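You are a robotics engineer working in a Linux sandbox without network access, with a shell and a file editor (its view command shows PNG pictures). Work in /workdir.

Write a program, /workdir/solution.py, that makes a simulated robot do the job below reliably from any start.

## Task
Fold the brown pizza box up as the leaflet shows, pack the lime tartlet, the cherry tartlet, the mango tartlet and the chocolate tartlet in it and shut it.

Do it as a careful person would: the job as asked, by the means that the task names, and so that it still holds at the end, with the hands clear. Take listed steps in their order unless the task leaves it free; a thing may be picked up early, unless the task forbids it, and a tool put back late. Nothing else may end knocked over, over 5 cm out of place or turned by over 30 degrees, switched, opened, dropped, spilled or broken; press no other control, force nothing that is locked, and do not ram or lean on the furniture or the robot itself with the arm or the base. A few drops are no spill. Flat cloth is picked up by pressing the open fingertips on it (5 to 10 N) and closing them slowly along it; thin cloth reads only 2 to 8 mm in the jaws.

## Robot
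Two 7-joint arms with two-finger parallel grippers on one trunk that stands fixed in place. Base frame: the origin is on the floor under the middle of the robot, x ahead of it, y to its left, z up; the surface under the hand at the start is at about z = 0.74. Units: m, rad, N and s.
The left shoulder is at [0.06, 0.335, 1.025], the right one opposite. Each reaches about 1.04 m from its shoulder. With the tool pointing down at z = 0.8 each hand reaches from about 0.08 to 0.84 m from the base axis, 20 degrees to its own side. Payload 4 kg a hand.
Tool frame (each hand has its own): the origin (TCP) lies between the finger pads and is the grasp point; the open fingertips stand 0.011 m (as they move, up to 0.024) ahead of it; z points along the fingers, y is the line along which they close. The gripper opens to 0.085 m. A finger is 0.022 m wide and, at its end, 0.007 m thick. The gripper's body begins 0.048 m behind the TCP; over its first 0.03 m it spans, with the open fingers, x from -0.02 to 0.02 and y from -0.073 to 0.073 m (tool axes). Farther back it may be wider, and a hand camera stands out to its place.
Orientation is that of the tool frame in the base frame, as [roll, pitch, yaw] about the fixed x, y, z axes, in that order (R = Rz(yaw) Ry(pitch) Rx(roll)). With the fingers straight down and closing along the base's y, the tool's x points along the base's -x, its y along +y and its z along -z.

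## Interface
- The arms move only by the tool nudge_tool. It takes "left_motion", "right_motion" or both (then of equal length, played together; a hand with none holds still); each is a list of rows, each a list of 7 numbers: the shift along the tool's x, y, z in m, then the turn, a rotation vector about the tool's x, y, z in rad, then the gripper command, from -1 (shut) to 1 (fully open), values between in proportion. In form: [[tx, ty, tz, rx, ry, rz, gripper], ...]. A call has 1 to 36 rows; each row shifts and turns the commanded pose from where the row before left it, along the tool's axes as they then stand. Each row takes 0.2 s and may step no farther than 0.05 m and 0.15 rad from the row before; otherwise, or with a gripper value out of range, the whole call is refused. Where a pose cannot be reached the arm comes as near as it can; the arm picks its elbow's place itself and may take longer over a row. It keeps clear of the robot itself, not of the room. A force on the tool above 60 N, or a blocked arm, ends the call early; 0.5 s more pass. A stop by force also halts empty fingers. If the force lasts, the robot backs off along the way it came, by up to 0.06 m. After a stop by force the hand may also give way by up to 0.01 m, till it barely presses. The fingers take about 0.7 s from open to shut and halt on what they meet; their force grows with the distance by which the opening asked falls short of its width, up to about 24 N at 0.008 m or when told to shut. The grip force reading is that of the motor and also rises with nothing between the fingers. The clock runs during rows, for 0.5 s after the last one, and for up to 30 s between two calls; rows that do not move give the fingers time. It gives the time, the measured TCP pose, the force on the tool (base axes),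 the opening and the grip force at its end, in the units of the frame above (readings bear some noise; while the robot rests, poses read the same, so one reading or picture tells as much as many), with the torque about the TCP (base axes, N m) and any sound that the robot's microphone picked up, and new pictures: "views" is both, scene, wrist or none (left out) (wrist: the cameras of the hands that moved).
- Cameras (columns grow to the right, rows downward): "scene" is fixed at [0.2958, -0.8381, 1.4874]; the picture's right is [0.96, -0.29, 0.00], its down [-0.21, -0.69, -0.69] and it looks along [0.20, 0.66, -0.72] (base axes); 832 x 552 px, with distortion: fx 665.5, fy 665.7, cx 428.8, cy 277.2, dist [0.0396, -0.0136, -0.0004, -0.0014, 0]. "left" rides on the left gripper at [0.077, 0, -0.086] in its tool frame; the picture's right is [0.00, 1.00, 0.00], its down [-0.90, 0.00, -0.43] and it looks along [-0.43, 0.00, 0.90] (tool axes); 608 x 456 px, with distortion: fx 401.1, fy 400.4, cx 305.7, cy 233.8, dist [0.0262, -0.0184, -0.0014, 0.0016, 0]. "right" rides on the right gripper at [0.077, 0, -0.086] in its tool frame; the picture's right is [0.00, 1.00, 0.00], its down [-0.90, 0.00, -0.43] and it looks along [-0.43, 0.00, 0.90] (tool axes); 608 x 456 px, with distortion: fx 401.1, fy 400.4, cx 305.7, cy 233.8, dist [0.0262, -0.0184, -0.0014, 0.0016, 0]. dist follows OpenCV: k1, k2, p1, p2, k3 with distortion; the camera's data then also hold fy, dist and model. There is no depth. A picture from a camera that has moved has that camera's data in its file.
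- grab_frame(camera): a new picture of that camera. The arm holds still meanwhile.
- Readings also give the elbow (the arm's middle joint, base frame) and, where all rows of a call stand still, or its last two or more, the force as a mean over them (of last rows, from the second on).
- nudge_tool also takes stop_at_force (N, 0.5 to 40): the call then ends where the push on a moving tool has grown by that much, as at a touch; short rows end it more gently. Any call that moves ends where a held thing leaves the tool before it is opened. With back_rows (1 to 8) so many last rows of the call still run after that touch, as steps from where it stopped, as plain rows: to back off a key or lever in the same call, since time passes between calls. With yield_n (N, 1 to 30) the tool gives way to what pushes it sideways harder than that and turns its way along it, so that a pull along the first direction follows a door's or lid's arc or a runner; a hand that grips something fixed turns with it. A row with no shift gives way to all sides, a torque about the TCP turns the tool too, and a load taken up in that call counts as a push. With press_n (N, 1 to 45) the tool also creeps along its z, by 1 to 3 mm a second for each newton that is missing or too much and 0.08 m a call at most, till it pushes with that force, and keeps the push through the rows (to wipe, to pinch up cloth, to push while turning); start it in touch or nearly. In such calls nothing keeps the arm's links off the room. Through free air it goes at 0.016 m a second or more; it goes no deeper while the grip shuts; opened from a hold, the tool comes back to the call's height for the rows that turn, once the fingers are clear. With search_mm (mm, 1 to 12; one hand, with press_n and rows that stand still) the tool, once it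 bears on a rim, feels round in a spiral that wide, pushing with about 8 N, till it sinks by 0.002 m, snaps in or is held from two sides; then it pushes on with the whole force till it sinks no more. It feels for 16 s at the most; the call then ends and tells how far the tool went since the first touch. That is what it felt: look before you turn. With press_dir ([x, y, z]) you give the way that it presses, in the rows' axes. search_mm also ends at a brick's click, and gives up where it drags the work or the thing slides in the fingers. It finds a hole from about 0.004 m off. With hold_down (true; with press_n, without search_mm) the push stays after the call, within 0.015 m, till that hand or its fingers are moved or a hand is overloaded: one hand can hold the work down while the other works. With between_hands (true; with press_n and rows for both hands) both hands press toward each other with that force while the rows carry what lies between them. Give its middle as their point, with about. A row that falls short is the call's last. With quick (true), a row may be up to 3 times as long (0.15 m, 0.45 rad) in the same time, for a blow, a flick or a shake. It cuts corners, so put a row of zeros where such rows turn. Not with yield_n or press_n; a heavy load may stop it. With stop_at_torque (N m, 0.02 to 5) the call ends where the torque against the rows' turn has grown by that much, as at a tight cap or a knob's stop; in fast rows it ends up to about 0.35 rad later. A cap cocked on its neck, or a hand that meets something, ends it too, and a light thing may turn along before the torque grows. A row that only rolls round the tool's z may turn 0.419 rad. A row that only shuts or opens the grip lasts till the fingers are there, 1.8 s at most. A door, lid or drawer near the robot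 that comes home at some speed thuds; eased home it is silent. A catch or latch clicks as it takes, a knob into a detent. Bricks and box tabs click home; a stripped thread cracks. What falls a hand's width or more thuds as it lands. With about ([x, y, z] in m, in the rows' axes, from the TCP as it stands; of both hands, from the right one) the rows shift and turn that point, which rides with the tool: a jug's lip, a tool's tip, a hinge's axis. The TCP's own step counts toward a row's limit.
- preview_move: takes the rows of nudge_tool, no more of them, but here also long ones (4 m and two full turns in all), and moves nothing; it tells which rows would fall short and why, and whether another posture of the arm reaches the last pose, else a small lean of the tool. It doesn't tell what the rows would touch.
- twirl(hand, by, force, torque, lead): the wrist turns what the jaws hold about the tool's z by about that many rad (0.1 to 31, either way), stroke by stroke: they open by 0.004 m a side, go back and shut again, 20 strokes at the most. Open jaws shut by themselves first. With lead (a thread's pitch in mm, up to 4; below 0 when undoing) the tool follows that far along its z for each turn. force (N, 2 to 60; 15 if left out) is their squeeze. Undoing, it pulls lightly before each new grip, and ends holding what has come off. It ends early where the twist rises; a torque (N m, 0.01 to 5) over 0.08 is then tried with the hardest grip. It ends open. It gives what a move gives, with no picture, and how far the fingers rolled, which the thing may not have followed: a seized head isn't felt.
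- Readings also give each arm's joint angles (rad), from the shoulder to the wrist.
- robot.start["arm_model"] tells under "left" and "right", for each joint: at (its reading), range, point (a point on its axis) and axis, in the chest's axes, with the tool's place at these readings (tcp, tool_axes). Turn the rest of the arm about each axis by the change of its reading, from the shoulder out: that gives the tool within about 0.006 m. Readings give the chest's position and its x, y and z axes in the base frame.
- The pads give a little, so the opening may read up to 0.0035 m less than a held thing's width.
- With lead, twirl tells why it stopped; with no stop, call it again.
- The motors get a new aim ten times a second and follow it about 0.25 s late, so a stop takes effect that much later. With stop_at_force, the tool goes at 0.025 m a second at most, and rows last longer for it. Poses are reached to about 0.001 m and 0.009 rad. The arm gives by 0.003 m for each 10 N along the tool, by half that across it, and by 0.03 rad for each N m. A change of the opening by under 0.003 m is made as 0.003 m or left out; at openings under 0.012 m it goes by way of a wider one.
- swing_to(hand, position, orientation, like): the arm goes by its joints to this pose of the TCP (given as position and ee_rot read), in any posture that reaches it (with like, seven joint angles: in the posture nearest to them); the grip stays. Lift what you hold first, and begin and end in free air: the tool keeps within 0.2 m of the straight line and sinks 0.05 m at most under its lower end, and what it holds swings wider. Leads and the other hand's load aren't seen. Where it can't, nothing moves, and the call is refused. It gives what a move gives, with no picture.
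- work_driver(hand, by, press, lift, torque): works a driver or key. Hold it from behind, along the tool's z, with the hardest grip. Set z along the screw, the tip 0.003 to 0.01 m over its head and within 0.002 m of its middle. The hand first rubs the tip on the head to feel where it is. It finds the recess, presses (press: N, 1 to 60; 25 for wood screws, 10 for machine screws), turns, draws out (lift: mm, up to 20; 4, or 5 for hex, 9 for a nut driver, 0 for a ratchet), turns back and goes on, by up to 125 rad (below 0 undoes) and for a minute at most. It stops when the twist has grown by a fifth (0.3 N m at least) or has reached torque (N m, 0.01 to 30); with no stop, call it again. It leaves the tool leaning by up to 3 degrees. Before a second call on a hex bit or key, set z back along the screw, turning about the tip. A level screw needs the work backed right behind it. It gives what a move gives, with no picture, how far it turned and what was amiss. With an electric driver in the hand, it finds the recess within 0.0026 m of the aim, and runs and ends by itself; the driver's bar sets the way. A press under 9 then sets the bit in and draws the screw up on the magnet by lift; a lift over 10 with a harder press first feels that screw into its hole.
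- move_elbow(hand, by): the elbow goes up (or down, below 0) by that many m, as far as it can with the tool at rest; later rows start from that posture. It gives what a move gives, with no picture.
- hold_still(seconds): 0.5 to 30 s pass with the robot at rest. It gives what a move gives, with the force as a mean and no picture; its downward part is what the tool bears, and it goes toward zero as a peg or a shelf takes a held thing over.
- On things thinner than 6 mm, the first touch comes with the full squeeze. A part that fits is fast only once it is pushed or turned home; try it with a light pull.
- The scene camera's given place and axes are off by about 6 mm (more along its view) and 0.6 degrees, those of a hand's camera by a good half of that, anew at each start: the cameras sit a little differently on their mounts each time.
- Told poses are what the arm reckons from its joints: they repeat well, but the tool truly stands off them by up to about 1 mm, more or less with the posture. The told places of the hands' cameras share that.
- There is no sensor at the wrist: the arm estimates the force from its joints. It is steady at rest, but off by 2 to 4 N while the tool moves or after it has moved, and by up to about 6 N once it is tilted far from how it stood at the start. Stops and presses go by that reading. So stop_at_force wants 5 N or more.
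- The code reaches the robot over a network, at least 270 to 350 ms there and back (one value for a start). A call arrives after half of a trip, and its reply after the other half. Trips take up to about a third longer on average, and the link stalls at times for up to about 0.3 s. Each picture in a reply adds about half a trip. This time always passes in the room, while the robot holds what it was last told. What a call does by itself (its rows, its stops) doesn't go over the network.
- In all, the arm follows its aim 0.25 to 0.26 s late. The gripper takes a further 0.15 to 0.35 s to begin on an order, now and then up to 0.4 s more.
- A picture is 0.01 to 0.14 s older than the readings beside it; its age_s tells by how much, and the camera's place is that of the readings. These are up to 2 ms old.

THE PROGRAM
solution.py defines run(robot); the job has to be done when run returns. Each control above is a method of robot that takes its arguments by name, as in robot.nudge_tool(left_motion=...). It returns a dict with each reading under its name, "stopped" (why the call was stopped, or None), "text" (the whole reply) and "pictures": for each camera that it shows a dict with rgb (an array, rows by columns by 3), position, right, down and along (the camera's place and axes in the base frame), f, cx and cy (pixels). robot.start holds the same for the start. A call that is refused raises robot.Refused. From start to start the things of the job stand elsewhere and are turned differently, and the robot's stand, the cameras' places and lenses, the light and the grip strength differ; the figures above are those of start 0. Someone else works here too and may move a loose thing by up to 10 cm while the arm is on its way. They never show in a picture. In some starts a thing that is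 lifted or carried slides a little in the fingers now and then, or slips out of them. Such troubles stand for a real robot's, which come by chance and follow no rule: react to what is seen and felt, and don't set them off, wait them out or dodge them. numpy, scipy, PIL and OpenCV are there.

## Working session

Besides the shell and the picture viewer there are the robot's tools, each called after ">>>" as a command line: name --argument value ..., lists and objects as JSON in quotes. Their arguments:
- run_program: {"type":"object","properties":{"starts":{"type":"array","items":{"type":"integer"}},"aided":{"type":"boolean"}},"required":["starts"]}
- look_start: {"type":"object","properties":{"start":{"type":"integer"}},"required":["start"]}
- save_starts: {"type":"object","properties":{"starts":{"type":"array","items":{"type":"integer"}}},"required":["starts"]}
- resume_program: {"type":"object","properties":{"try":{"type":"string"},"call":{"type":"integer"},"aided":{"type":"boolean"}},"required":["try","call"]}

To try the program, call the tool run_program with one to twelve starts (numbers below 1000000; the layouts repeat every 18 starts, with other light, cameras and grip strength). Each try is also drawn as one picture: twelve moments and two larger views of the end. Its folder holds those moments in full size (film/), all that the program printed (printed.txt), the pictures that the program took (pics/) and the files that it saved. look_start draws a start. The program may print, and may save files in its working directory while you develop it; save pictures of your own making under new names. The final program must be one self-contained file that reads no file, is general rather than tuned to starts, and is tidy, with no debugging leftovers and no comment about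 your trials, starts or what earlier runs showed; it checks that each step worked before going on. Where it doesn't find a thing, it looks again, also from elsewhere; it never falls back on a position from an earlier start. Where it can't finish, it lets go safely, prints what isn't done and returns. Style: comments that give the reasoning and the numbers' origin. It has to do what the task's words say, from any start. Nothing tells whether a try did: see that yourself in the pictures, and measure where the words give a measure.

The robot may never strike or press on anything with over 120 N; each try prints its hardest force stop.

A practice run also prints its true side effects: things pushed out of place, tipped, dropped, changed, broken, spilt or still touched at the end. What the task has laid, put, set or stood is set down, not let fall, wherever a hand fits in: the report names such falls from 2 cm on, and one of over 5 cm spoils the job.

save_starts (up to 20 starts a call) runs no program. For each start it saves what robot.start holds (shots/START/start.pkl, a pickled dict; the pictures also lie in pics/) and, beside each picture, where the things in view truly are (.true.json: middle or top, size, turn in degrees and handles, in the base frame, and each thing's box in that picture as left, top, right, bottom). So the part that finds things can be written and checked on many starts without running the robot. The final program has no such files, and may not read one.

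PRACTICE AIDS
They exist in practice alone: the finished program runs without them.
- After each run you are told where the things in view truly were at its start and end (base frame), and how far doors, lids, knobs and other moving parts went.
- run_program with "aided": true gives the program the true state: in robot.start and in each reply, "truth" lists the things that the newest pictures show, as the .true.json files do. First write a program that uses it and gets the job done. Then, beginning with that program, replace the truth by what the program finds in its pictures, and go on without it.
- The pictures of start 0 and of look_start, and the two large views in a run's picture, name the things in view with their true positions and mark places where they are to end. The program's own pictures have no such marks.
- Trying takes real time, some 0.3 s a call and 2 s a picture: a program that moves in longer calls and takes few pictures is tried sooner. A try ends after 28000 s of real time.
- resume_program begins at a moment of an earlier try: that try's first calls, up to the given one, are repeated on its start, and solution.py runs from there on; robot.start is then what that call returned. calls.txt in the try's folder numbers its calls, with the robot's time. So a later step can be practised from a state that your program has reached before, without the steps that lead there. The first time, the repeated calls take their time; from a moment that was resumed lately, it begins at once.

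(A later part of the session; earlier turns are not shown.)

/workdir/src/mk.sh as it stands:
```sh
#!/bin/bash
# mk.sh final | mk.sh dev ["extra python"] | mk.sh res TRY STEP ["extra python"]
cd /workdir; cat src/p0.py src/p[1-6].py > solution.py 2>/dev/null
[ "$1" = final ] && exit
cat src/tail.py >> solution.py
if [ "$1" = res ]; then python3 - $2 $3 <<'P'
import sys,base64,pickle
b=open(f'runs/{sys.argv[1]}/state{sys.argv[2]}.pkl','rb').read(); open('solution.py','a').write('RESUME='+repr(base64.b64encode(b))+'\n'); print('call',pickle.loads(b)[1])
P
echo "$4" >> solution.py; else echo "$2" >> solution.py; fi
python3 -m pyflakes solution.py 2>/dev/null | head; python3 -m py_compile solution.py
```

```bash
cd /workdir; sed -n 331,628p src/p6.py; cat src/tail.py
```

```text
            if arms.force(hand) @ out > -0.3 * squeeze:
                raise Trouble('the finger slipped off the edge')
            # Card that snaps back loses its set, so it is eased down.
            back = np.linspace(1, 0.35, 5)[1:] * angles[-1]
            arms.move({hand: [fold.way(a, -0.7 * squeeze * fold.radial(a)) for a in back] + [fold.way(back[-1], None, 3, off=4)]})

    def push_up(self, hand, fold, start, top, lean, ears=0.0):
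        """Folds a panel that stands `start` degrees off the table on to `top`; returns the force's course."""
        depth = min(fold.length * sind(start) - 1.5, 12)

        def push(angle):
            lift = fold.lift * min(1, 0.2 + (angle - start) / 25)
            if angle < 40:      # the edge is still carried by friction
                inward = min(2 + 1.85 * fold.lift, 1.1 * fold.lift / sind(angle))
                return -inward * fold.out + Z * (lift - inward * sind(angle)) / cosd(angle)
            if angle < 90:
                return -fold.out * lift / sind(angle)
            return (lift + ears * max(0, angle - 131)) * fold.normal(angle)

        angles = [*np.arange(start, 45, 3), *np.arange(max(start, 48), top, 6), top, top, top]
        self.arms.move({hand: [fold.way(start, None, 2, depth, off=4), Way(rows=2), fold.way(start, push(start), 3, depth)]
                        + [fold.way(a, push(a), 1, np.interp(a, [12, 50, 70], [depth, 12, 9]), np.interp(a, [50, top], [0, lean]))
                           for a in angles]})
        return push

    def start_fold(self, name, fold, pusher, holder, hold, squeeze=21, rise=25):
        """Holds the box and gets the peg under a panel's edge; returns the angle from which to push on."""
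        arms, start = self.arms, self.box.folds[name]
        self.make_room([self.box.frame], 0)
        outside = fold.way(0, off=7) if start < 11 else fold.way(start, off=10)
        self.approach({holder: hold[0], pusher: [Way(vec(*outside.tip[:2], 100), -Z, fold.camera, 0), Way(outside.tip + 8 * Z)]})
        if start >= 11:
            arms.move({holder: hold[1]})
            return start
        arms.move({holder: hold[1], pusher: [fold.way(0, -4 * Z, 3, off=5)]})
        self.bite(pusher, fold, squeeze, (3, rise))
        return 12 if fold.length < 50 else 8

    def crease(self, name, fold, pusher, holder, hold, top, least, ears=0.0):
        """Folds a panel past its place, to `top`, so that it springs back to at least `least`."""
        if self.box.folds[name] >= least:
            return
        arms, lean, top = self.arms, 12, min(top + self.extra[name], 165)
        start = self.start_fold(name, fold, pusher, holder, hold, rise=25 if fold.length > 40 else 20)
        aim = top - 3
        push = self.push_up(pusher, fold, start, aim, lean, ears)
        for _ in range(3):
            short = top - fold.angle_under(arms.tip(pusher), lean)
            if short < 1:
                break
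            aim += short
            arms.move({pusher: [fold.way(aim, push(top), 2, 9, lean), Way(rows=2)]})
        arms.wait(8)
        arms.move({pusher: [fold.way(a, fold.lift * fold.normal(a) * max(0, (a / top - KEPT) / (1 - KEPT)), 1, 9,
                                     np.interp(a, [50, top], [0, lean])) for a in np.arange(top, KEPT * top - 15, -8)]})
        self.leave()
        self.look(**{name: KEPT * top})
        if self.box.folds[name] < least:
            if self.box.folds[name] > least - 20:
                self.extra[name] += (least + 3 - self.box.folds[name]) / KEPT
            raise Trouble('the %s stands at %.0f degrees' % (name, self.box.folds[name]))

    def crease_across(self, name, across, y, half_width, length, **angles):
        """A side or a wing. The arm on that end of the box reaches farther, so it takes the far place of the two.

        The other hand holds the card down in line with the push and leans out of the pusher's way.
        """
        own, other = (self.rear, self.front) if y > 100 else (self.front, self.rear)
        pusher, holder = (own, other) if across > 0 else (other, own)
        hold = holding((-40 * across, y), (-0.42 if across > 0 else 0.15) * X, vec(8 * across, 0, -36))
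        self.crease(name, Fold((across * half_width, y), across * X, length, -X, 6), pusher, holder, hold, **angles)

    def fold_side(self, across):
        # Sides that lean out leave the front wall without a stop; past 92 degrees their ears catch on the floor.
        self.crease_across(SIDES[across] + ' side', across, 0, 91.4, 43.3, top=145, least=82, ears=0.6)

    def fold_wing(self, across):
        # Wings that lean in a little find their own way inside the walls as the lid comes down.
        self.crease_across(SIDES[across] + ' wing', across, 243, 87, 35.5, top=156, least=89)

    def fold_flap(self):
        # Left short of square, the flap later presses against the front wall, and that keeps the lid shut.
        self.crease('flap', Fold((0, 322.7), Y, 35, -Y, 6), self.rear, self.front,
                    holding((0, 175), -0.4 * Y, vec(0, 8, -36)), top=112, least=56)

    def fold_ears(self, end):
        arms, top = self.arms, 146
        pusher, holder = (self.front, self.rear) if end < 0 else (self.rear, self.front)
        names = {across: '%s %s ear' % (word, 'front' if end < 0 else 'back') for across, word in SIDES.items()}
        hold = holding((0, -125 * end), -0.3 * end * Y, -15 * Z)
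        self.approach({holder: hold[0] + hold[1], pusher: [Way(vec(0, 130 * end, 100), -Z, -X, 0)]})
        for across in [across for across, name in names.items() if self.box.folds[name] < 60]:
            start = around_ear(across, end, -42)
            arms.move({pusher: [Way(start.tip + 70 * Z), start]
                       + [around_ear(across, end, a) for a in [*range(-30, top, 10), top]]})
            arms.wait(4)
            back = [around_ear(across, end, a) for a in np.arange(top, KEPT * top - 20, -12)]
            arms.move({pusher: back + [Way(back[-1].tip + 70 * Z)]})
        self.leave()
        self.look(**dict.fromkeys(names.values(), 83), near_side=84, far_side=84)
        if min(self.box.folds[name] for name in names.values()) < 60:
            raise Trouble('an ear still stands out')

    def fold_front(self):
        """Raises the front wall and, without letting go, rolls the inner wall over the ears until its tabs click."""
        arms, pusher, holder = self.arms, self.front, self.rear
        fold = Fold((0, -96.6), -Y, 91.4, Y, 3)
        start = self.start_fold('front', fold, pusher, holder, holding((0, 80), 0.6 * Y, vec(0, -4, -36)), squeeze=12, rise=40)
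        self.push_up(pusher, fold, start, 97, 0)
        arms.heard = ''
        # The holder bears down harder as the tabs scrape over the floor, which takes up to 27 N.
        for hold, ways in (((-3, -38), [over_front(a, 36) for a in (30, 40, 50, 60, 70)]),
                           ((0, -38), [over_front(80, 35), over_front(90, 33), over_front(100, 33)]),
                           ((0, -38), [over_front(110, 33), over_front(120, 34), over_front(130, 35)]),
                           ((5, -46), [over_front(140, 36), over_front(148, 37), over_front(155, 38)]),
                           ((12, -50), [over_front(160, 38, (-14, -1)), over_front(165, 38, (-22, 0), 3)]),
                           ((17, -50), [over_front(170, 38, (-26, 1), 3), over_front(175, 38, (-28, 2), 3)]),
                           ((17, -50), [over_front(180, 38, (-28, 0), 4), Way(rows=2)])):
            arms.move({pusher: ways, holder: [Way(push=vec(0, *hold), rows=sum(way.rows for way in ways))]})
        tip = arms.tip(pusher)
        arms.move({pusher: [Way(tip - 2 * Z, push=vec(0, -26, -14), rows=4)]})
        arms.move({pusher: [Way(tip + 2 * Y, rows=4), Way(tip + vec(0, 12, 3), rows=3), Way(tip + vec(0, 25, 30), rows=3),
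                            Way(tip + vec(0, 25, 70), rows=2)], holder: [Way(push=-30 * Z, rows=12)]})
        self.leave()
        self.box.folds.update({'top': 80, 'inner': 99, 'near side': 90, 'far side': 90, 'near front ear': 90, 'far front ear': 90})
        self.look(front=89.5)
        if self.box.folds['front'] < 80:
            raise Trouble('the front wall did not lock')
        self.box.folds['front'] = 89.5

    # ------------------------------------------------------------------ the lid

    def raise_lid(self):
        """Folds the back wall up; it springs back to about 45 degrees and leaves the lid standing open."""
        arms, hand, holder, flap = self.arms, self.rear, self.front, self.box.folds['flap']
        hold = holding((0, -55), -0.45 * Y, -25 * Z)
        toward_robot = max(0, self.box.frame.pose[0] - 530) / WRIST * X

        def by_flap(slope, radius=14, gap=0, pull=3):
            radial, (along, inward) = lid_axes(slope + flap)[0], lid_axes(slope)
            return Way(lid_point(slope / 2, slope / 2, 182.9) + radius * radial, toward_robot - radial, -X, gap,
                       pull * along + 1.2 * min(1, slope / 25) * inward)

        def under(slope, off=0):
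            way = on_lid(slope / 2, slope / 2, 184.2, 48, 0)
            return Way(lid_point(slope / 2, slope / 2, 184.2) - MID * lid_axes(slope)[1] + 20 * way.along
                       - 12.5 * vec(0, -cosd(48), sind(48)) + off * Y, way.along, -X, 0)

        if self.box.folds['back'] + self.box.folds['lid'] < 18:
            # Lifted by its flap and set back, the lid stays high enough for a finger to get under it.
            self.approach({holder: hold[0], hand: [by_flap(0, 100, 26, 0), by_flap(0, 45, 26, 0)]})
            arms.move({holder: hold[1], hand: [by_flap(0, 14, 26, 0), Way(gap=0, rows=6)]})
            arms.move({hand: [by_flap(slope) for slope in (0, 1, *range(4, 65, 4))]})
            arms.wait(4)
            arms.move({hand: [by_flap(slope, pull=0) for slope in range(60, 23, -4)] + [Way(gap=26, rows=5), by_flap(24, 55, 26, 0)]})
        else:
            self.approach({holder: hold[0] + hold[1], hand: [Way(vec(0, 380, self.headroom() + 20), -Z, -X, 0)]})
        start = under(16, 45)
        # The back wall's crease is the stiffer one, so it only folds if the finger pushes close to it.
        arms.move({hand: [Way(start.tip + 70 * Z, start.along, -X, 0), start] + [under(slope) for slope in range(16, 41, 6)]
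                   + [on_lid(*at) for at in ((23, 25, 162, 50), (28, 32, 160, 58), (30, 32, 160, 65), (31, 32, 110, 65),
                                             (33, 30, 60, 63), (38, 30, 45, 57))]}, step=20)
        arms.move({hand: [on_lid(back, 30, 45, np.interp(back, [40, 90], [57, 20])) for back in range(45, 91, 5)]
                   + [on_lid(90, 35, 45, 20, 6, 0.4, 3)]}, step=20)
        arms.wait(6)
        arms.move({hand: [on_lid(back, np.interp(back, [45, 90], [15, 30]), 45, np.interp(back, [52, 102], [57, 20]), 0)
                          for back in range(90, 44, -5)]}, step=20)
        tip = arms.tip(hand)
        arms.move({hand: [Way(tip + vec(0, 100, 40)), Way(tip + vec(0, 190, 140))],
                   holder: [Way(arms.tip(holder) + 3 * Z, rows=2), Way(arms.tip(holder) + 100 * Z)]})
        self.box.folds['lid'] = 15
        self.look(back=43)
        if self.box.folds['back'] < 30:
            raise Trouble('the back wall is not up')

    def shut(self):
        """One hand brings the lid over; the other holds the box, and then tucks the flap in behind the front wall."""
        arms, hand, other, rest = self.arms, self.rear, self.front, self.box.folds['flap']
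        start = on_lid(44, 16, 45, 57, 0)
        # The tartlets fill the floor, so the box is held by the front wall's top.
        self.approach({other: [Way(vec(0, -99, 80), -Z + 0.75 * Y, -X, 0), Way(vec(0, -99, 47), rows=4), Way(push=vec(0, 3, -16), rows=3)],
                       hand: [Way(vec(0, 360, 260), -Z - 0.5 * Y, -X, 0), Way(start.tip + vec(0, 170, 90), start.along)]})
        arms.move({hand: [Way(start.tip + vec(0, 100, 40)), start]
                   + [on_lid(back, np.interp(back, [50, 90], [19, 30]), 45, np.interp(back, [50, 90], [57, 20]))
                      for back in range(50, 91, 5)]}, step=20)
        arms.move({hand: [on_lid(90, lid, 45, 20, None, 0.2) for lid in range(33, 61, 3)]})
        arms.move({other: [Way(vec(0, -103, 52), rows=3), Way(vec(0, -140, 70)), Way(vec(0, -150, 110), -Z + 0.36 * Y, Y)]})
        arms.move({hand: [on_lid(90, lid, 45, 20) for lid in (62, 64, 66, 68)]})
        arms.move({other: [on_flap(158, rest, rest, 15, 1), on_flap(158, rest, rest, 0, 3)]})
        # At 100 degrees the flap just clears the wall; folded much farther it would lose the spring that holds the lid.
        for slopes, flaps in (((158, 158), (rest, 94)), ((158, 165), (94, 100)), ((165, 170.6), (100, 100))):
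            steps = np.linspace(*zip(slopes, flaps), 7 if slopes[1] == 158 else 4)[1:]
            share = np.interp(steps[:, 1], [rest, 94], [0.2, 1])
            arms.move({other: [on_flap(slope, flap, rest) for slope, flap in steps],
                       hand: [on_lid(90, slope - 90, 45, 20, 5 + 6 * part, 0.15 * part, 2) for slope, part in zip(steps[:, 0], share)]})
        tip = arms.tip(other)
        arms.move({other: [Way(tip + vec(0, -6, 2), rows=4), Way(tip + vec(0, -25, 8), rows=2), Way(vec(0, -120, 100))],
                   hand: [on_lid(90, 81, 45, 20, 8, 0, 6)]})
        arms.move({other: [Way(vec(0, -68, 100), -Z + 0.2 * Y), Way(vec(0, -68, 80)), Way(vec(0, -68, 47.5), rows=10),
                           Way(push=-3 * Z, rows=3)]})
        arms.move({hand: [Way(arms.tip(hand) + vec(0, 20, 40), rows=4), Way(vec(0, 180, 130))]})
        arms.wait(4)
        arms.move({other: [Way(vec(0, -65, 55), rows=5), Way(vec(0, -80, 130))]})
        arms.wait(3)
        self.box.folds.update({'back': 88, 'flap': 88, 'near wing': 90, 'far wing': 90, 'near back ear': 90, 'far back ear': 90})
        self.look(lid=92)
        if self.box.folds['back'] + self.box.folds['lid'] < 176:
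            raise Trouble('the lid does not stay shut')

    # ------------------------------------------------------------------ packing

    def packed(self, name):
        """Whether a tartlet stands on the box's floor, clear of the wings and the flap."""
        return np.abs(self.box.frame.from_room(self.tartlets[name]) - 2 * Y)[:2].max() < 49

    def pack_one(self):
        frame = self.box.frame
        places = {name: frame.from_room(place) for name, place in self.tartlets.items()}
        gate = vec(-130, 300, 0)
        # From behind the lid the way leads round its near side, so whichever stands nearest to that goes first.
        name = min((name for name in FILLINGS if not self.packed(name)),
                   key=lambda name: np.linalg.norm(places[name] - (gate if places[name][1] > 0 else vec(0, -150, 0))))
        behind = places[name][1] > 0
        slot = max(SLOTS if behind else SLOTS[2:] + SLOTS[:2],
                   key=lambda slot: min(66, *(np.linalg.norm(slot - place) for other, place in places.items() if other != name)))
        hand = self.rear if behind else self.front
        grasp = along, camera = self.pick(name, hand, 15 if behind else 0)
        x, y, _ = start = frame.from_room(self.tartlets[name])
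        if max(abs(x), abs(y)) < 110:
            route = [start]
        elif y > 100:
            route = [vec(x, max(y, gate[1]), 0), gate] if x > gate[0] else [vec(x, y, 0)]
            route.append(vec(gate[0], slot[1], 0))
        else:
            route = [start * 140 / max(abs(x), abs(y))]
        route = [frame.to_room(place) for place in route]
        height = self.carry_height(name, [self.tartlets[name]] + route)
        # Beside the lid the hand leans just enough to keep its body clear of it.
        beside = -Z * cosd(15) - camera * sind(15) if y > 100 else along
        slot = frame.to_room(slot)
        self.carry(name, hand, grasp, [(place + height * Z, beside if index else along) for index, place in enumerate(route)]
                   + [(route[-1] + 55 * Z, beside), (slot * vec(1, 1, 0) + 55 * Z, along), (slot, along)])

    def pack(self):
        while not all(map(self.packed, FILLINGS)):
            self.pack_one()
        for name in FILLINGS:
            del self.tartlets[name]
        self.look()
        if len(self.tartlets) < len(FILLINGS):
            self.look_out([name for name in FILLINGS if name not in self.tartlets])
        if not all(map(self.packed, FILLINGS)):
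            raise Trouble('a tartlet is not in the box')

    # ------------------------------------------------------------------ the whole

    def steps(self):
        """Each step's name, its work, and the creases that a failed try may have left anywhere."""
        return [('find the things', self.survey, []),
                ('slide the blank into reach', self.place_blank, []),
                ('fold the near side', lambda: self.fold_side(-1), ['near side']),
                ('fold the far side', lambda: self.fold_side(1), ['far side']),
                ('fold the front ears', lambda: self.fold_ears(-1), ['near front ear', 'far front ear']),
                ('fold the back ears', lambda: self.fold_ears(1), ['near back ear', 'far back ear']),
                ('lock the front wall', self.fold_front, ['front', 'top', 'inner']),
                ('crease the near wing', lambda: self.fold_wing(-1), ['near wing']),
                ('crease the far wing', lambda: self.fold_wing(1), ['far wing']),
                ('crease the flap', self.fold_flap, ['flap']),
                ("slide the box back from the table's edge", lambda: self.slide_box(self.table.edge + 145, 640), []),
                ('raise the back wall', self.raise_lid, ['back', 'lid']),
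                ('pack the tartlets', self.pack, []),
                ('shut the lid', self.shut, ['back', 'lid'])]

    def attempt(self, work, creases, tries):
        """Does a step; after a failure the hands draw back, the box is looked at, and the step begins again."""
        for count in range(tries):
            try:
                if count:
                    self.arms.withdraw(130)
                    if self.table:
                        self.look(**{name: self.box.folds[name] for name in creases})
                work()
                return True
            except (Trouble, self.arms.robot.Refused) as trouble:
                print('  trouble:', trouble)
        return False


def run(robot):
    job = Job(robot)
    steps = job.steps()
    for index, (name, work, creases) in enumerate(steps):
        if not job.attempt(work, creases, 6 if work == job.pack else 3):
            with suppress(Trouble, robot.Refused):
                job.arms.withdraw(150)
            print('Not done: ' + '; '.join(step[0] for step in steps[index:]) + '.')
            return
    print('Done: the box is folded, packed and shut.')

# ======== DEV TAIL ========
import pickle,base64,builtins,sys
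np.set_printoptions(precision=1,suppress=True,linewidth=200)
RESUME=None; STOP=None
LOG=open('log.txt','w'); CALLS=[0]; TR={}
def log(*a):
    builtins.print(f'[{CALLS[0]}]',*a,file=LOG,flush=True)
def print(*a): log(*a); builtins.print(f'[{CALLS[0]}]',*a)
def truth(res):
    t=res.get('truth') or []
    if isinstance(t,dict): t=t.get('things',t)
    return {x['name'].replace('brown pizza box','').strip() or 'box':x for x in t}
class Spy:
    def __init__(s,r): s.r=r; s.start=r.start; s.Refused=r.Refused; s.job=None
    def __getattr__(s,n):
        def call(**k):
            CALLS[0]+=1; res=getattr(s.r,n)(**k)
            if res.get('pictures') and res.get('truth'): TR.clear(); TR.update(truth(res))
            a=s.job.arms; old=a.reply; a.reply=res; f=sys._getframe(2); nm=f.f_code.co_name+'<'+f.f_back.f_code.co_name
            o=' '.join(f"{h[0]}{a.tip(h)} F{a.force(h)}"+(f" g{a.opening(h):.1f}/{res[h+'_grip_force']}" if a.opening(h)>1 else '') for h in HANDS); a.reply=old
            x=[l[:260] for l in res['text'].splitlines() if any(w in l for w in('out of reach','heard','itself','stopped'))]
            log(f"{res['time_s']:.0f}s {nm}:{f.f_lineno}",o,*x)
            return res
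        return call
def tname(n,hand):
    n={'front':'front wall','top':'wall top','inner':'inner wall','back':'back wall','flap':'lid flap'}.get(n,n).replace(' wing',' lid wing')
    return n.replace('near','left' if hand>0 else 'right').replace('far','right' if hand>0 else 'left')
def report(job,names):
    b=job.box; o=f'box{b.frame.pose}'
    if 'box' in TR: o+=f" err{b.frame.pose[:2]-in_mm(TR['box']['centre'])[:2]} yaw{(TR['box']['yaw']+90)%180-90}"
    for n in names: o+=f" {n}={b.folds[n]:.1f}/{TR.get(tname(n,b.frame.hand),{}).get('now')}"
    return o
_refine=refine
def refine(p,b,names=(),calibrate=False):
    r=_refine(p,b,names,calibrate); log(f'  refine {r[1]:.2f}',r[0].frame.pose,{n:round(r[0].folds[n],1) for n in names}); return r
_look=Job.look
def look(self,**k):
    try: _look(self,**k)
    finally: log('  LOOK',report(self,[n.replace('_',' ') for n in k]),'|',' '.join(f"{n}={v['now']}" for n,v in TR.items() if abs(v.get('now',0))>2))
Job.look=look
def run(robot):
    spy=Spy(robot)
    if RESUME:
        first,CALLS[0],d,ad=pickle.loads(base64.b64decode(RESUME)); spy.start=dict(robot.start,arm_model=ad['model'])
        job=Job(spy); job.arms.__dict__.update(ad); d=dict(d); box=d.pop('box'); tab=d.pop('table'); job.__dict__.update(d)
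        job.box=Box(Frame(*box[0],box[1]),box[2]); job.arms.frame=job.box.frame; job.table=Table.__new__(Table); job.table.edge,job.table.leaflet=tab[0],tab[1].astype(float); job.table.top=np.unpackbits(tab[2])[:GRID[...,0].size].reshape(GRID.shape[:2])>0
    else: job=Job(spy); first=0
    spy.job=job; steps=job.steps()
    for i,(name,work,creases) in list(enumerate(steps))[first:STOP]:
        if job.table:
            d={k:v for k,v in job.__dict__.items() if k!='arms'}; d['box']=(job.box.frame.pose,job.box.frame.hand,job.box.folds); d['table']=(job.table.edge,job.table.leaflet[::7].astype(np.int16),np.packbits(job.table.top))
            pickle.dump((i,CALLS[0],d,{k:v for k,v in job.arms.__dict__.items() if k not in('robot','reply','frame')}),open(f'state{i}.pkl','wb'))
        log('STEP',i,name)
        ok=job.attempt(work,creases,TRIES if work!=job.pack else 2*TRIES)
        if job.box: log('END',i,f"{job.arms.reply['time_s']:.0f}s",report(job,creases))
        if i==0 and ok: log('TABLE',job.table.edge,job.tartlets,job.mounts)
        if not ok: print('FAILED',i,name); break
    else: print('finished')
TRIES=3
```

```bash
cd /workdir; src/mk.sh dev "TRIES=2"
```

```text
(no output)
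```

>>> run_program --starts '[1,0,5,15]' --aided true

```text
start 1: the program ran to its end; ended at 58 s after 15 calls; force stops 0; side effects: none; picture: runs/064_start1/film.png
truly, at the start (base frame, m): brown pizza box middle [0.507, -0.097, 0.741], turned 6.0 degrees; lime tartlet middle [0.431, 0.328, 0.755], turned 153.0 degrees; brown pizza box inside top [0.507, -0.095, 0.743], turned 6.0 degrees; cherry tartlet middle [0.34, -0.35, 0.755], turned 63.0 degrees; mango tartlet middle [0.617, 0.35, 0.755], turned -73.0 degrees; chocolate tartlet middle [0.653, -0.421, 0.755], turned 80.0 degrees; brown pizza box front wall middle [0.52, -0.215, 0.741], turned to -0.0 degrees (shut 90.0, open 0.0); brown pizza box wall top middle [0.522, -0.239, 0.741], turned to 0.0 degrees (shut 90.0, open 0.0); brown pizza box inner wall middle [0.525, -0.264, 0.741], turned to 0.0 degrees (shut 90.0, open 0.0); brown pizza box left front ear middle [0.407, -0.228, 0.741], turned to -0.0 degrees (shut 90.0, open 0.0); brown pizza box right front ear middle [0.632, -0.205, 0.741], turned to -0.0 degrees (shut 90.0, open 0.0); brown pizza box left side middle [0.395, -0.109, 0.741], turned to 0.0 degrees (shut 90.0, open 0.0); brown pizza box right side middle [0.62, -0.085, 0.741], turned to 0.0 degrees (shut 90.0, open 0.0); brown pizza box lid middle [0.483, 0.133, 0.741], turned to 0.0 degrees (shut 90.0, open 0.0); brown pizza box left lid wing middle [0.38, 0.125, 0.741], turned to 0.0 degrees (shut 90.0, open 0.0); brown pizza box lid flap middle [0.472, 0.241, 0.741], turned to 0.0 degrees (shut 90.0, open 0.0)
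truly, at the end (base frame, m): brown pizza box middle [0.507, -0.097, 0.741], turned 6.0 degrees; lime tartlet middle [0.431, 0.328, 0.755], turned 153.0 degrees; brown pizza box inside top [0.507, -0.095, 0.743], turned 6.0 degrees; cherry tartlet middle [0.34, -0.35, 0.755], turned 63.0 degrees; mango tartlet middle [0.617, 0.35, 0.755], turned -73.0 degrees; chocolate tartlet middle [0.653, -0.421, 0.755], turned 80.0 degrees; brown pizza box lid middle [0.483, 0.133, 0.741], turned to 0.0 degrees (shut 90.0, open 0.0); brown pizza box front wall middle [0.52, -0.215, 0.741], turned to -0.0 degrees (shut 90.0, open 0.0); brown pizza box lid flap middle [0.472, 0.241, 0.741], turned to 0.0 degrees (shut 90.0, open 0.0); brown pizza box wall top middle [0.522, -0.239, 0.741], turned to 0.0 degrees (shut 90.0, open 0.0); brown pizza box right lid wing middle [0.586, 0.147, 0.741], turned to 0.0 degrees (shut 90.0, open 0.0); brown pizza box inner wall middle [0.525, -0.264, 0.741], turned to 0.0 degrees (shut 90.0, open 0.0); brown pizza box left lid wing middle [0.38, 0.125, 0.741], turned to 0.0 degrees (shut 90.0, open 0.0); brown pizza box left front ear middle [0.407, -0.228, 0.741], turned to -0.0 degrees (shut 90.0, open 0.0); brown pizza box left side middle [0.395, -0.109, 0.741], turned to 0.0 degrees (shut 90.0, open 0.0); brown pizza box right front ear middle [0.632, -0.205, 0.741], turned to -0.0 degrees (shut 90.0, open 0.0)
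truly, parts that move: brown pizza box front wall turns from 90 (shut) to 0 (open) degrees: -0 at the start, -0 to -0 on the way, -0 at the end; brown pizza box wall top turns from 90 (shut) to 0 (open) degrees: 0 at the start, 0 to 0 on the way, 0 at the end; brown pizza box inner wall turns from 90 (shut) to 0 (open) degrees: 0 at the start, 0 to 0 on the way, 0 at the end; brown pizza box left front ear turns from 90 (shut) to 0 (open) degrees: -0 at the start, -0 to -0 on the way, -0 at the end; brown pizza box right front ear turns from 90 (shut) to 0 (open) degrees: -0 at the start, -0 to -0 on the way, -0 at the end; brown pizza box left side turns from 90 (shut) to 0 (open) degrees: 0 at the start, 0 to 0 on the way, 0 at the end; brown pizza box right side turns from 90 (shut) to 0 (open) degrees: 0 at the start, 0 to 0 on the way, 0 at the end; brown pizza box lid turns from 90 (shut) to 0 (open) degrees: 0 at the start, 0 to 0 on the way, 0 at the end
[7]   trouble: not in sight: the cherry tartlet
[15]   trouble: not in sight: the cherry tartlet
[15] FAILED 0 find the things

start 0: the program ran to its end; ended at 377 s after 109 calls; force stops 0; side effects: none; picture: runs/064_start0/film.png
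truly, at the start (base frame, m): brown pizza box middle [0.473, -0.071, 0.741], turned 163.0 degrees; lime tartlet middle [0.546, 0.23, 0.755], turned 13.0 degrees; brown pizza box inside top [0.473, -0.073, 0.743], turned 163.0 degrees; cherry tartlet middle [0.511, -0.523, 0.755], turned -168.0 degrees; mango tartlet middle [0.749, 0.186, 0.755], turned -150.0 degrees; chocolate tartlet middle [0.661, -0.372, 0.755], turned 172.0 degrees; brown pizza box inner wall middle [0.521, 0.089, 0.741], turned to 0.0 degrees (shut 90.0, open 0.0); brown pizza box wall top middle [0.514, 0.066, 0.741], turned to 0.0 degrees (shut 90.0, open 0.0); brown pizza box front wall middle [0.507, 0.042, 0.741], turned to -0.0 degrees (shut 90.0, open 0.0); brown pizza box right front ear middle [0.399, 0.076, 0.741], turned to 0.0 degrees (shut 90.0, open 0.0); brown pizza box left front ear middle [0.616, 0.012, 0.741], turned to -0.0 degrees (shut 90.0, open 0.0); brown pizza box lid middle [0.407, -0.293, 0.741], turned to 0.0 degrees (shut 90.0, open 0.0); brown pizza box left lid wing middle [0.505, -0.325, 0.741], turned to 0.0 degrees (shut 90.0, open 0.0); brown pizza box right side middle [0.365, -0.039, 0.741], turned to 0.0 degrees (shut 90.0, open 0.0); brown pizza box lid flap middle [0.376, -0.397, 0.741], turned to 0.0 degrees (shut 90.0, open 0.0); brown pizza box back wall middle [0.439, -0.185, 0.741], turned to -0.0 degrees (shut 90.0, open 0.0)
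truly, at the end (base frame, m): brown pizza box middle [0.5, 0.077, 0.741], turned -179.0 degrees; lime tartlet middle [0.566, 0.325, 0.755], turned 11.0 degrees; brown pizza box inside top [0.5, 0.075, 0.743], turned -179.0 degrees; cherry tartlet middle [0.511, -0.523, 0.755], turned -168.0 degrees; mango tartlet middle [0.749, 0.186, 0.755], turned -150.0 degrees; chocolate tartlet middle [0.661, -0.372, 0.755], turned 172.0 degrees; brown pizza box inner wall middle [0.499, 0.205, 0.782], turned to 69.1 degrees (shut 90.0, open 0.0); brown pizza box left front ear middle [0.564, 0.173, 0.764], turned to 84.9 degrees (shut 90.0, open 0.0); brown pizza box right front ear middle [0.433, 0.171, 0.764], turned to 85.0 degrees (shut 90.0, open 0.0); brown pizza box wall top middle [0.498, 0.215, 0.762], turned to 31.3 degrees (shut 90.0, open 0.0); brown pizza box front wall middle [0.499, 0.193, 0.75], turned to 23.6 degrees (shut 90.0, open 0.0); brown pizza box left side middle [0.592, 0.077, 0.763], turned to 87.6 degrees (shut 90.0, open 0.0); brown pizza box lid middle [0.502, -0.155, 0.742], turned to -0.5 degrees (shut 90.0, open 0.0); brown pizza box right side middle [0.407, 0.076, 0.763], turned to 87.5 degrees (shut 90.0, open 0.0); brown pizza box lid flap middle [0.503, -0.263, 0.742], turned to 0.5 degrees (shut 90.0, open 0.0); brown pizza box left lid wing middle [0.606, -0.157, 0.742], turned to 0.6 degrees (shut 90.0, open 0.0)
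truly, parts that move: brown pizza box inner wall turns from 90 (shut) to 0 (open) degrees: 0 at the start, 0 to 122.2 on the way, 69.1 at the end; brown pizza box wall top turns from 90 (shut) to 0 (open) degrees: 0 at the start, 0 to 59 on the way, 31.3 at the end; brown pizza box front wall turns from 90 (shut) to 0 (open) degrees: -0 at the start, -0.1 to 91.9 on the way, 23.6 at the end; brown pizza box right front ear turns from 90 (shut) to 0 (open) degrees: 0 at the start, -27.9 to 146.2 on the way, 85 at the end; brown pizza box left front ear turns from 90 (shut) to 0 (open) degrees: -0 at the start, -36.6 to 146.1 on the way, 84.9 at the end; brown pizza box lid turns from 90 (shut) to 0 (open) degrees: 0 at the start, -0.7 to 0.1 on the way, -0.5 at the end; brown pizza box left lid wing turns from 90 (shut) to 0 (open) degrees: 0 at the start, 0 to 0.8 on the way, 0.6 at the end; brown pizza box right side turns from 90 (shut) to 0 (open) degrees: 0 at the start, 0 to 146.5 on the way, 87.5 at the end
[91]   trouble: the front wall did not lock
[109]   trouble: the box does not look as it should
[109] FAILED 6 lock the front wall

start 5: the program ran to its end; ended at 372 s after 105 calls; force stops 1, the hardest at 60 N; side effects: none; picture: runs/064_start5/film.png
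truly, at the start (base frame, m): brown pizza box middle [0.601, 0.109, 0.741], turned 36.0 degrees; lime tartlet middle [0.603, 0.505, 0.755], turned -14.0 degrees; brown pizza box inside top [0.6, 0.11, 0.743], turned 36.0 degrees; cherry tartlet middle [0.638, -0.334, 0.755], turned 28.0 degrees; mango tartlet middle [0.761, 0.412, 0.755], turned 68.0 degrees; chocolate tartlet middle [0.624, -0.173, 0.755], turned -174.0 degrees; brown pizza box left side middle [0.509, 0.043, 0.741], turned to 0.0 degrees (shut 90.0, open 0.0); brown pizza box left front ear middle [0.58, -0.055, 0.741], turned to 0.0 degrees (shut 90.0, open 0.0); brown pizza box lid middle [0.467, 0.297, 0.741], turned to 0.0 degrees (shut 90.0, open 0.0); brown pizza box back wall middle [0.532, 0.205, 0.741], turned to -0.0 degrees (shut 90.0, open 0.0); brown pizza box left lid wing middle [0.381, 0.239, 0.741], turned to 0.0 degrees (shut 90.0, open 0.0); brown pizza box left back ear middle [0.441, 0.139, 0.741], turned to 0.0 degrees (shut 90.0, open 0.0); brown pizza box right lid wing middle [0.549, 0.359, 0.741], turned to 0.0 degrees (shut 90.0, open 0.0); brown pizza box right back ear middle [0.625, 0.27, 0.741], turned to 0.0 degrees (shut 90.0, open 0.0); brown pizza box lid flap middle [0.403, 0.385, 0.741], turned to 0.0 degrees (shut 90.0, open 0.0); brown pizza box front wall middle [0.67, 0.013, 0.741], turned to -0.0 degrees (shut 90.0, open 0.0)
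truly, at the end (base frame, m): brown pizza box middle [0.527, -0.055, 0.741], turned -2.0 degrees; lime tartlet middle [0.603, 0.505, 0.755], turned -14.0 degrees; brown pizza box inside top [0.527, -0.053, 0.743], turned -2.0 degrees; cherry tartlet middle [0.638, -0.334, 0.755], turned 28.0 degrees; mango tartlet middle [0.761, 0.412, 0.755], turned 68.0 degrees; chocolate tartlet middle [0.712, -0.223, 0.755], turned -173.0 degrees; brown pizza box inner wall middle [0.522, -0.2, 0.781], turned to 41.9 degrees (shut 90.0, open 0.0); brown pizza box right front ear middle [0.592, -0.157, 0.766], turned to 75.7 degrees (shut 90.0, open 0.0); brown pizza box left front ear middle [0.452, -0.159, 0.766], turned to 59.4 degrees (shut 90.0, open 0.0); brown pizza box wall top middle [0.522, -0.194, 0.758], turned to 20.4 degrees (shut 90.0, open 0.0); brown pizza box front wall middle [0.523, -0.172, 0.749], turned to 19.3 degrees (shut 90.0, open 0.0); brown pizza box lid middle [0.535, 0.177, 0.742], turned to -0.3 degrees (shut 90.0, open 0.0); brown pizza box right side middle [0.622, -0.058, 0.763], turned to 82.0 degrees (shut 90.0, open 0.0); brown pizza box left side middle [0.432, -0.051, 0.763], turned to 81.1 degrees (shut 90.0, open 0.0); brown pizza box lid flap middle [0.539, 0.285, 0.742], turned to 0.5 degrees (shut 90.0, open 0.0); brown pizza box right lid wing middle [0.639, 0.176, 0.742], turned to 0.3 degrees (shut 90.0, open 0.0)
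truly, parts that move: brown pizza box left side turns from 90 (shut) to 0 (open) degrees: 0 at the start, 0 to 146.3 on the way, 81.1 at the end; brown pizza box left front ear turns from 90 (shut) to 0 (open) degrees: 0 at the start, -27.9 to 105.4 on the way, 59.4 at the end; brown pizza box lid turns from 90 (shut) to 0 (open) degrees: 0 at the start, -0.4 to 0.1 on the way, -0.3 at the end; brown pizza box back wall turns from 90 (shut) to 0 (open) degrees: -0 at the start, -1 to 0.4 on the way, 0.3 at the end; brown pizza box left lid wing turns from 90 (shut) to 0 (open) degrees: 0 at the start, 0 to 1.2 on the way, 1.1 at the end; brown pizza box left back ear turns from 90 (shut) to 0 (open) degrees: 0 at the start, -27.9 to 140 on the way, 80.6 at the end; brown pizza box right lid wing turns from 90 (shut) to 0 (open) degrees: 0 at the start, 0 to 0.3 on the way, 0.3 at the end; brown pizza box right back ear turns from 90 (shut) to 0 (open) degrees: 0 at the start, -40.4 to 144.5 on the way, 83.7 at the end
[19]   trouble: a move ended early (stopped in row 6 (left hand): the force on the tool passed its limit at 60 N (the readings are from after the stop); the commanded pose is now the measured one)
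[102]   trouble: the box does not look as it should
[105]   trouble: the box does not look as it should
[105] FAILED 6 lock the front wall

start 15: the program ran to its end; ended at 371 s after 108 calls; force stops 0; side effects: none; picture: runs/064_start15/film.png
truly, at the start (base frame, m): brown pizza box middle [0.645, -0.053, 0.741], turned -8.0 degrees; lime tartlet middle [0.539, 0.329, 0.755], turned -127.0 degrees; brown pizza box inside top [0.646, -0.051, 0.743], turned -8.0 degrees; cherry tartlet middle [0.613, -0.382, 0.755], turned -115.0 degrees; mango tartlet middle [0.727, 0.367, 0.755], turned 175.0 degrees; chocolate tartlet middle [0.733, -0.299, 0.755], turned 100.0 degrees; brown pizza box left front ear middle [0.517, -0.157, 0.741], turned to -0.0 degrees (shut 90.0, open 0.0); brown pizza box inner wall middle [0.622, -0.219, 0.741], turned to 0.0 degrees (shut 90.0, open 0.0); brown pizza box wall top middle [0.626, -0.195, 0.741], turned to 0.0 degrees (shut 90.0, open 0.0); brown pizza box front wall middle [0.629, -0.17, 0.741], turned to -0.0 degrees (shut 90.0, open 0.0); brown pizza box left lid wing middle [0.575, 0.193, 0.741], turned to 0.0 degrees (shut 90.0, open 0.0); brown pizza box left back ear middle [0.55, 0.079, 0.741], turned to 0.0 degrees (shut 90.0, open 0.0); brown pizza box lid middle [0.677, 0.176, 0.741], turned to 0.0 degrees (shut 90.0, open 0.0); brown pizza box back wall middle [0.662, 0.064, 0.741], turned to -0.0 degrees (shut 90.0, open 0.0); brown pizza box left side middle [0.533, -0.038, 0.741], turned to 0.0 degrees (shut 90.0, open 0.0); brown pizza box right front ear middle [0.741, -0.188, 0.741], turned to -0.0 degrees (shut 90.0, open 0.0)
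truly, at the end (base frame, m): brown pizza box middle [0.578, -0.074, 0.741], turned 0.0 degrees; lime tartlet middle [0.519, 0.348, 0.755], turned -125.0 degrees; brown pizza box inside top [0.578, -0.072, 0.743], turned 0.0 degrees; cherry tartlet middle [0.613, -0.382, 0.755], turned -115.0 degrees; mango tartlet middle [0.727, 0.367, 0.755], turned 175.0 degrees; chocolate tartlet middle [0.733, -0.299, 0.755], turned 100.0 degrees; brown pizza box inner wall middle [0.578, -0.207, 0.777], turned to 68.1 degrees (shut 90.0, open 0.0); brown pizza box right front ear middle [0.644, -0.17, 0.764], turned to 83.1 degrees (shut 90.0, open 0.0); brown pizza box left front ear middle [0.513, -0.17, 0.764], turned to 84.2 degrees (shut 90.0, open 0.0); brown pizza box wall top middle [0.578, -0.214, 0.756], turned to 31.7 degrees (shut 90.0, open 0.0); brown pizza box lid middle [0.578, 0.157, 0.742], turned to -0.4 degrees (shut 90.0, open 0.0); brown pizza box front wall middle [0.578, -0.192, 0.747], turned to 15.9 degrees (shut 90.0, open 0.0); brown pizza box left side middle [0.486, -0.074, 0.763], turned to 87.5 degrees (shut 90.0, open 0.0); brown pizza box right side middle [0.671, -0.074, 0.763], turned to 87.3 degrees (shut 90.0, open 0.0); brown pizza box lid flap middle [0.578, 0.266, 0.742], turned to 0.4 degrees (shut 90.0, open 0.0); brown pizza box right lid wing middle [0.682, 0.16, 0.742], turned to 0.2 degrees (shut 90.0, open 0.0)
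truly, parts that move: brown pizza box left front ear turns from 90 (shut) to 0 (open) degrees: -0 at the start, -28.3 to 145 on the way, 84.2 at the end; brown pizza box inner wall turns from 90 (shut) to 0 (open) degrees: 0 at the start, 0 to 120.8 on the way, 68.1 at the end; brown pizza box wall top turns from 90 (shut) to 0 (open) degrees: 0 at the start, 0 to 59.5 on the way, 31.7 at the end; brown pizza box front wall turns from 90 (shut) to 0 (open) degrees: -0 at the start, -0.1 to 92 on the way, 15.9 at the end; brown pizza box left lid wing turns from 90 (shut) to 0 (open) degrees: 0 at the start, 0 to 0.2 on the way, 0.2 at the end; brown pizza box left back ear turns from 90 (shut) to 0 (open) degrees: 0 at the start, -28.3 to 143.3 on the way, 83.2 at the end; brown pizza box lid turns from 90 (shut) to 0 (open) degrees: 0 at the start, -0.7 to 0.1 on the way, -0.4 at the end; brown pizza box back wall turns from 90 (shut) to 0 (open) degrees: -0 at the start, -0.2 to 0.9 on the way, 0.4 at the end
[90]   trouble: the front wall did not lock
[108]   trouble: the box does not look as it should
[108] FAILED 6 lock the front wall
```

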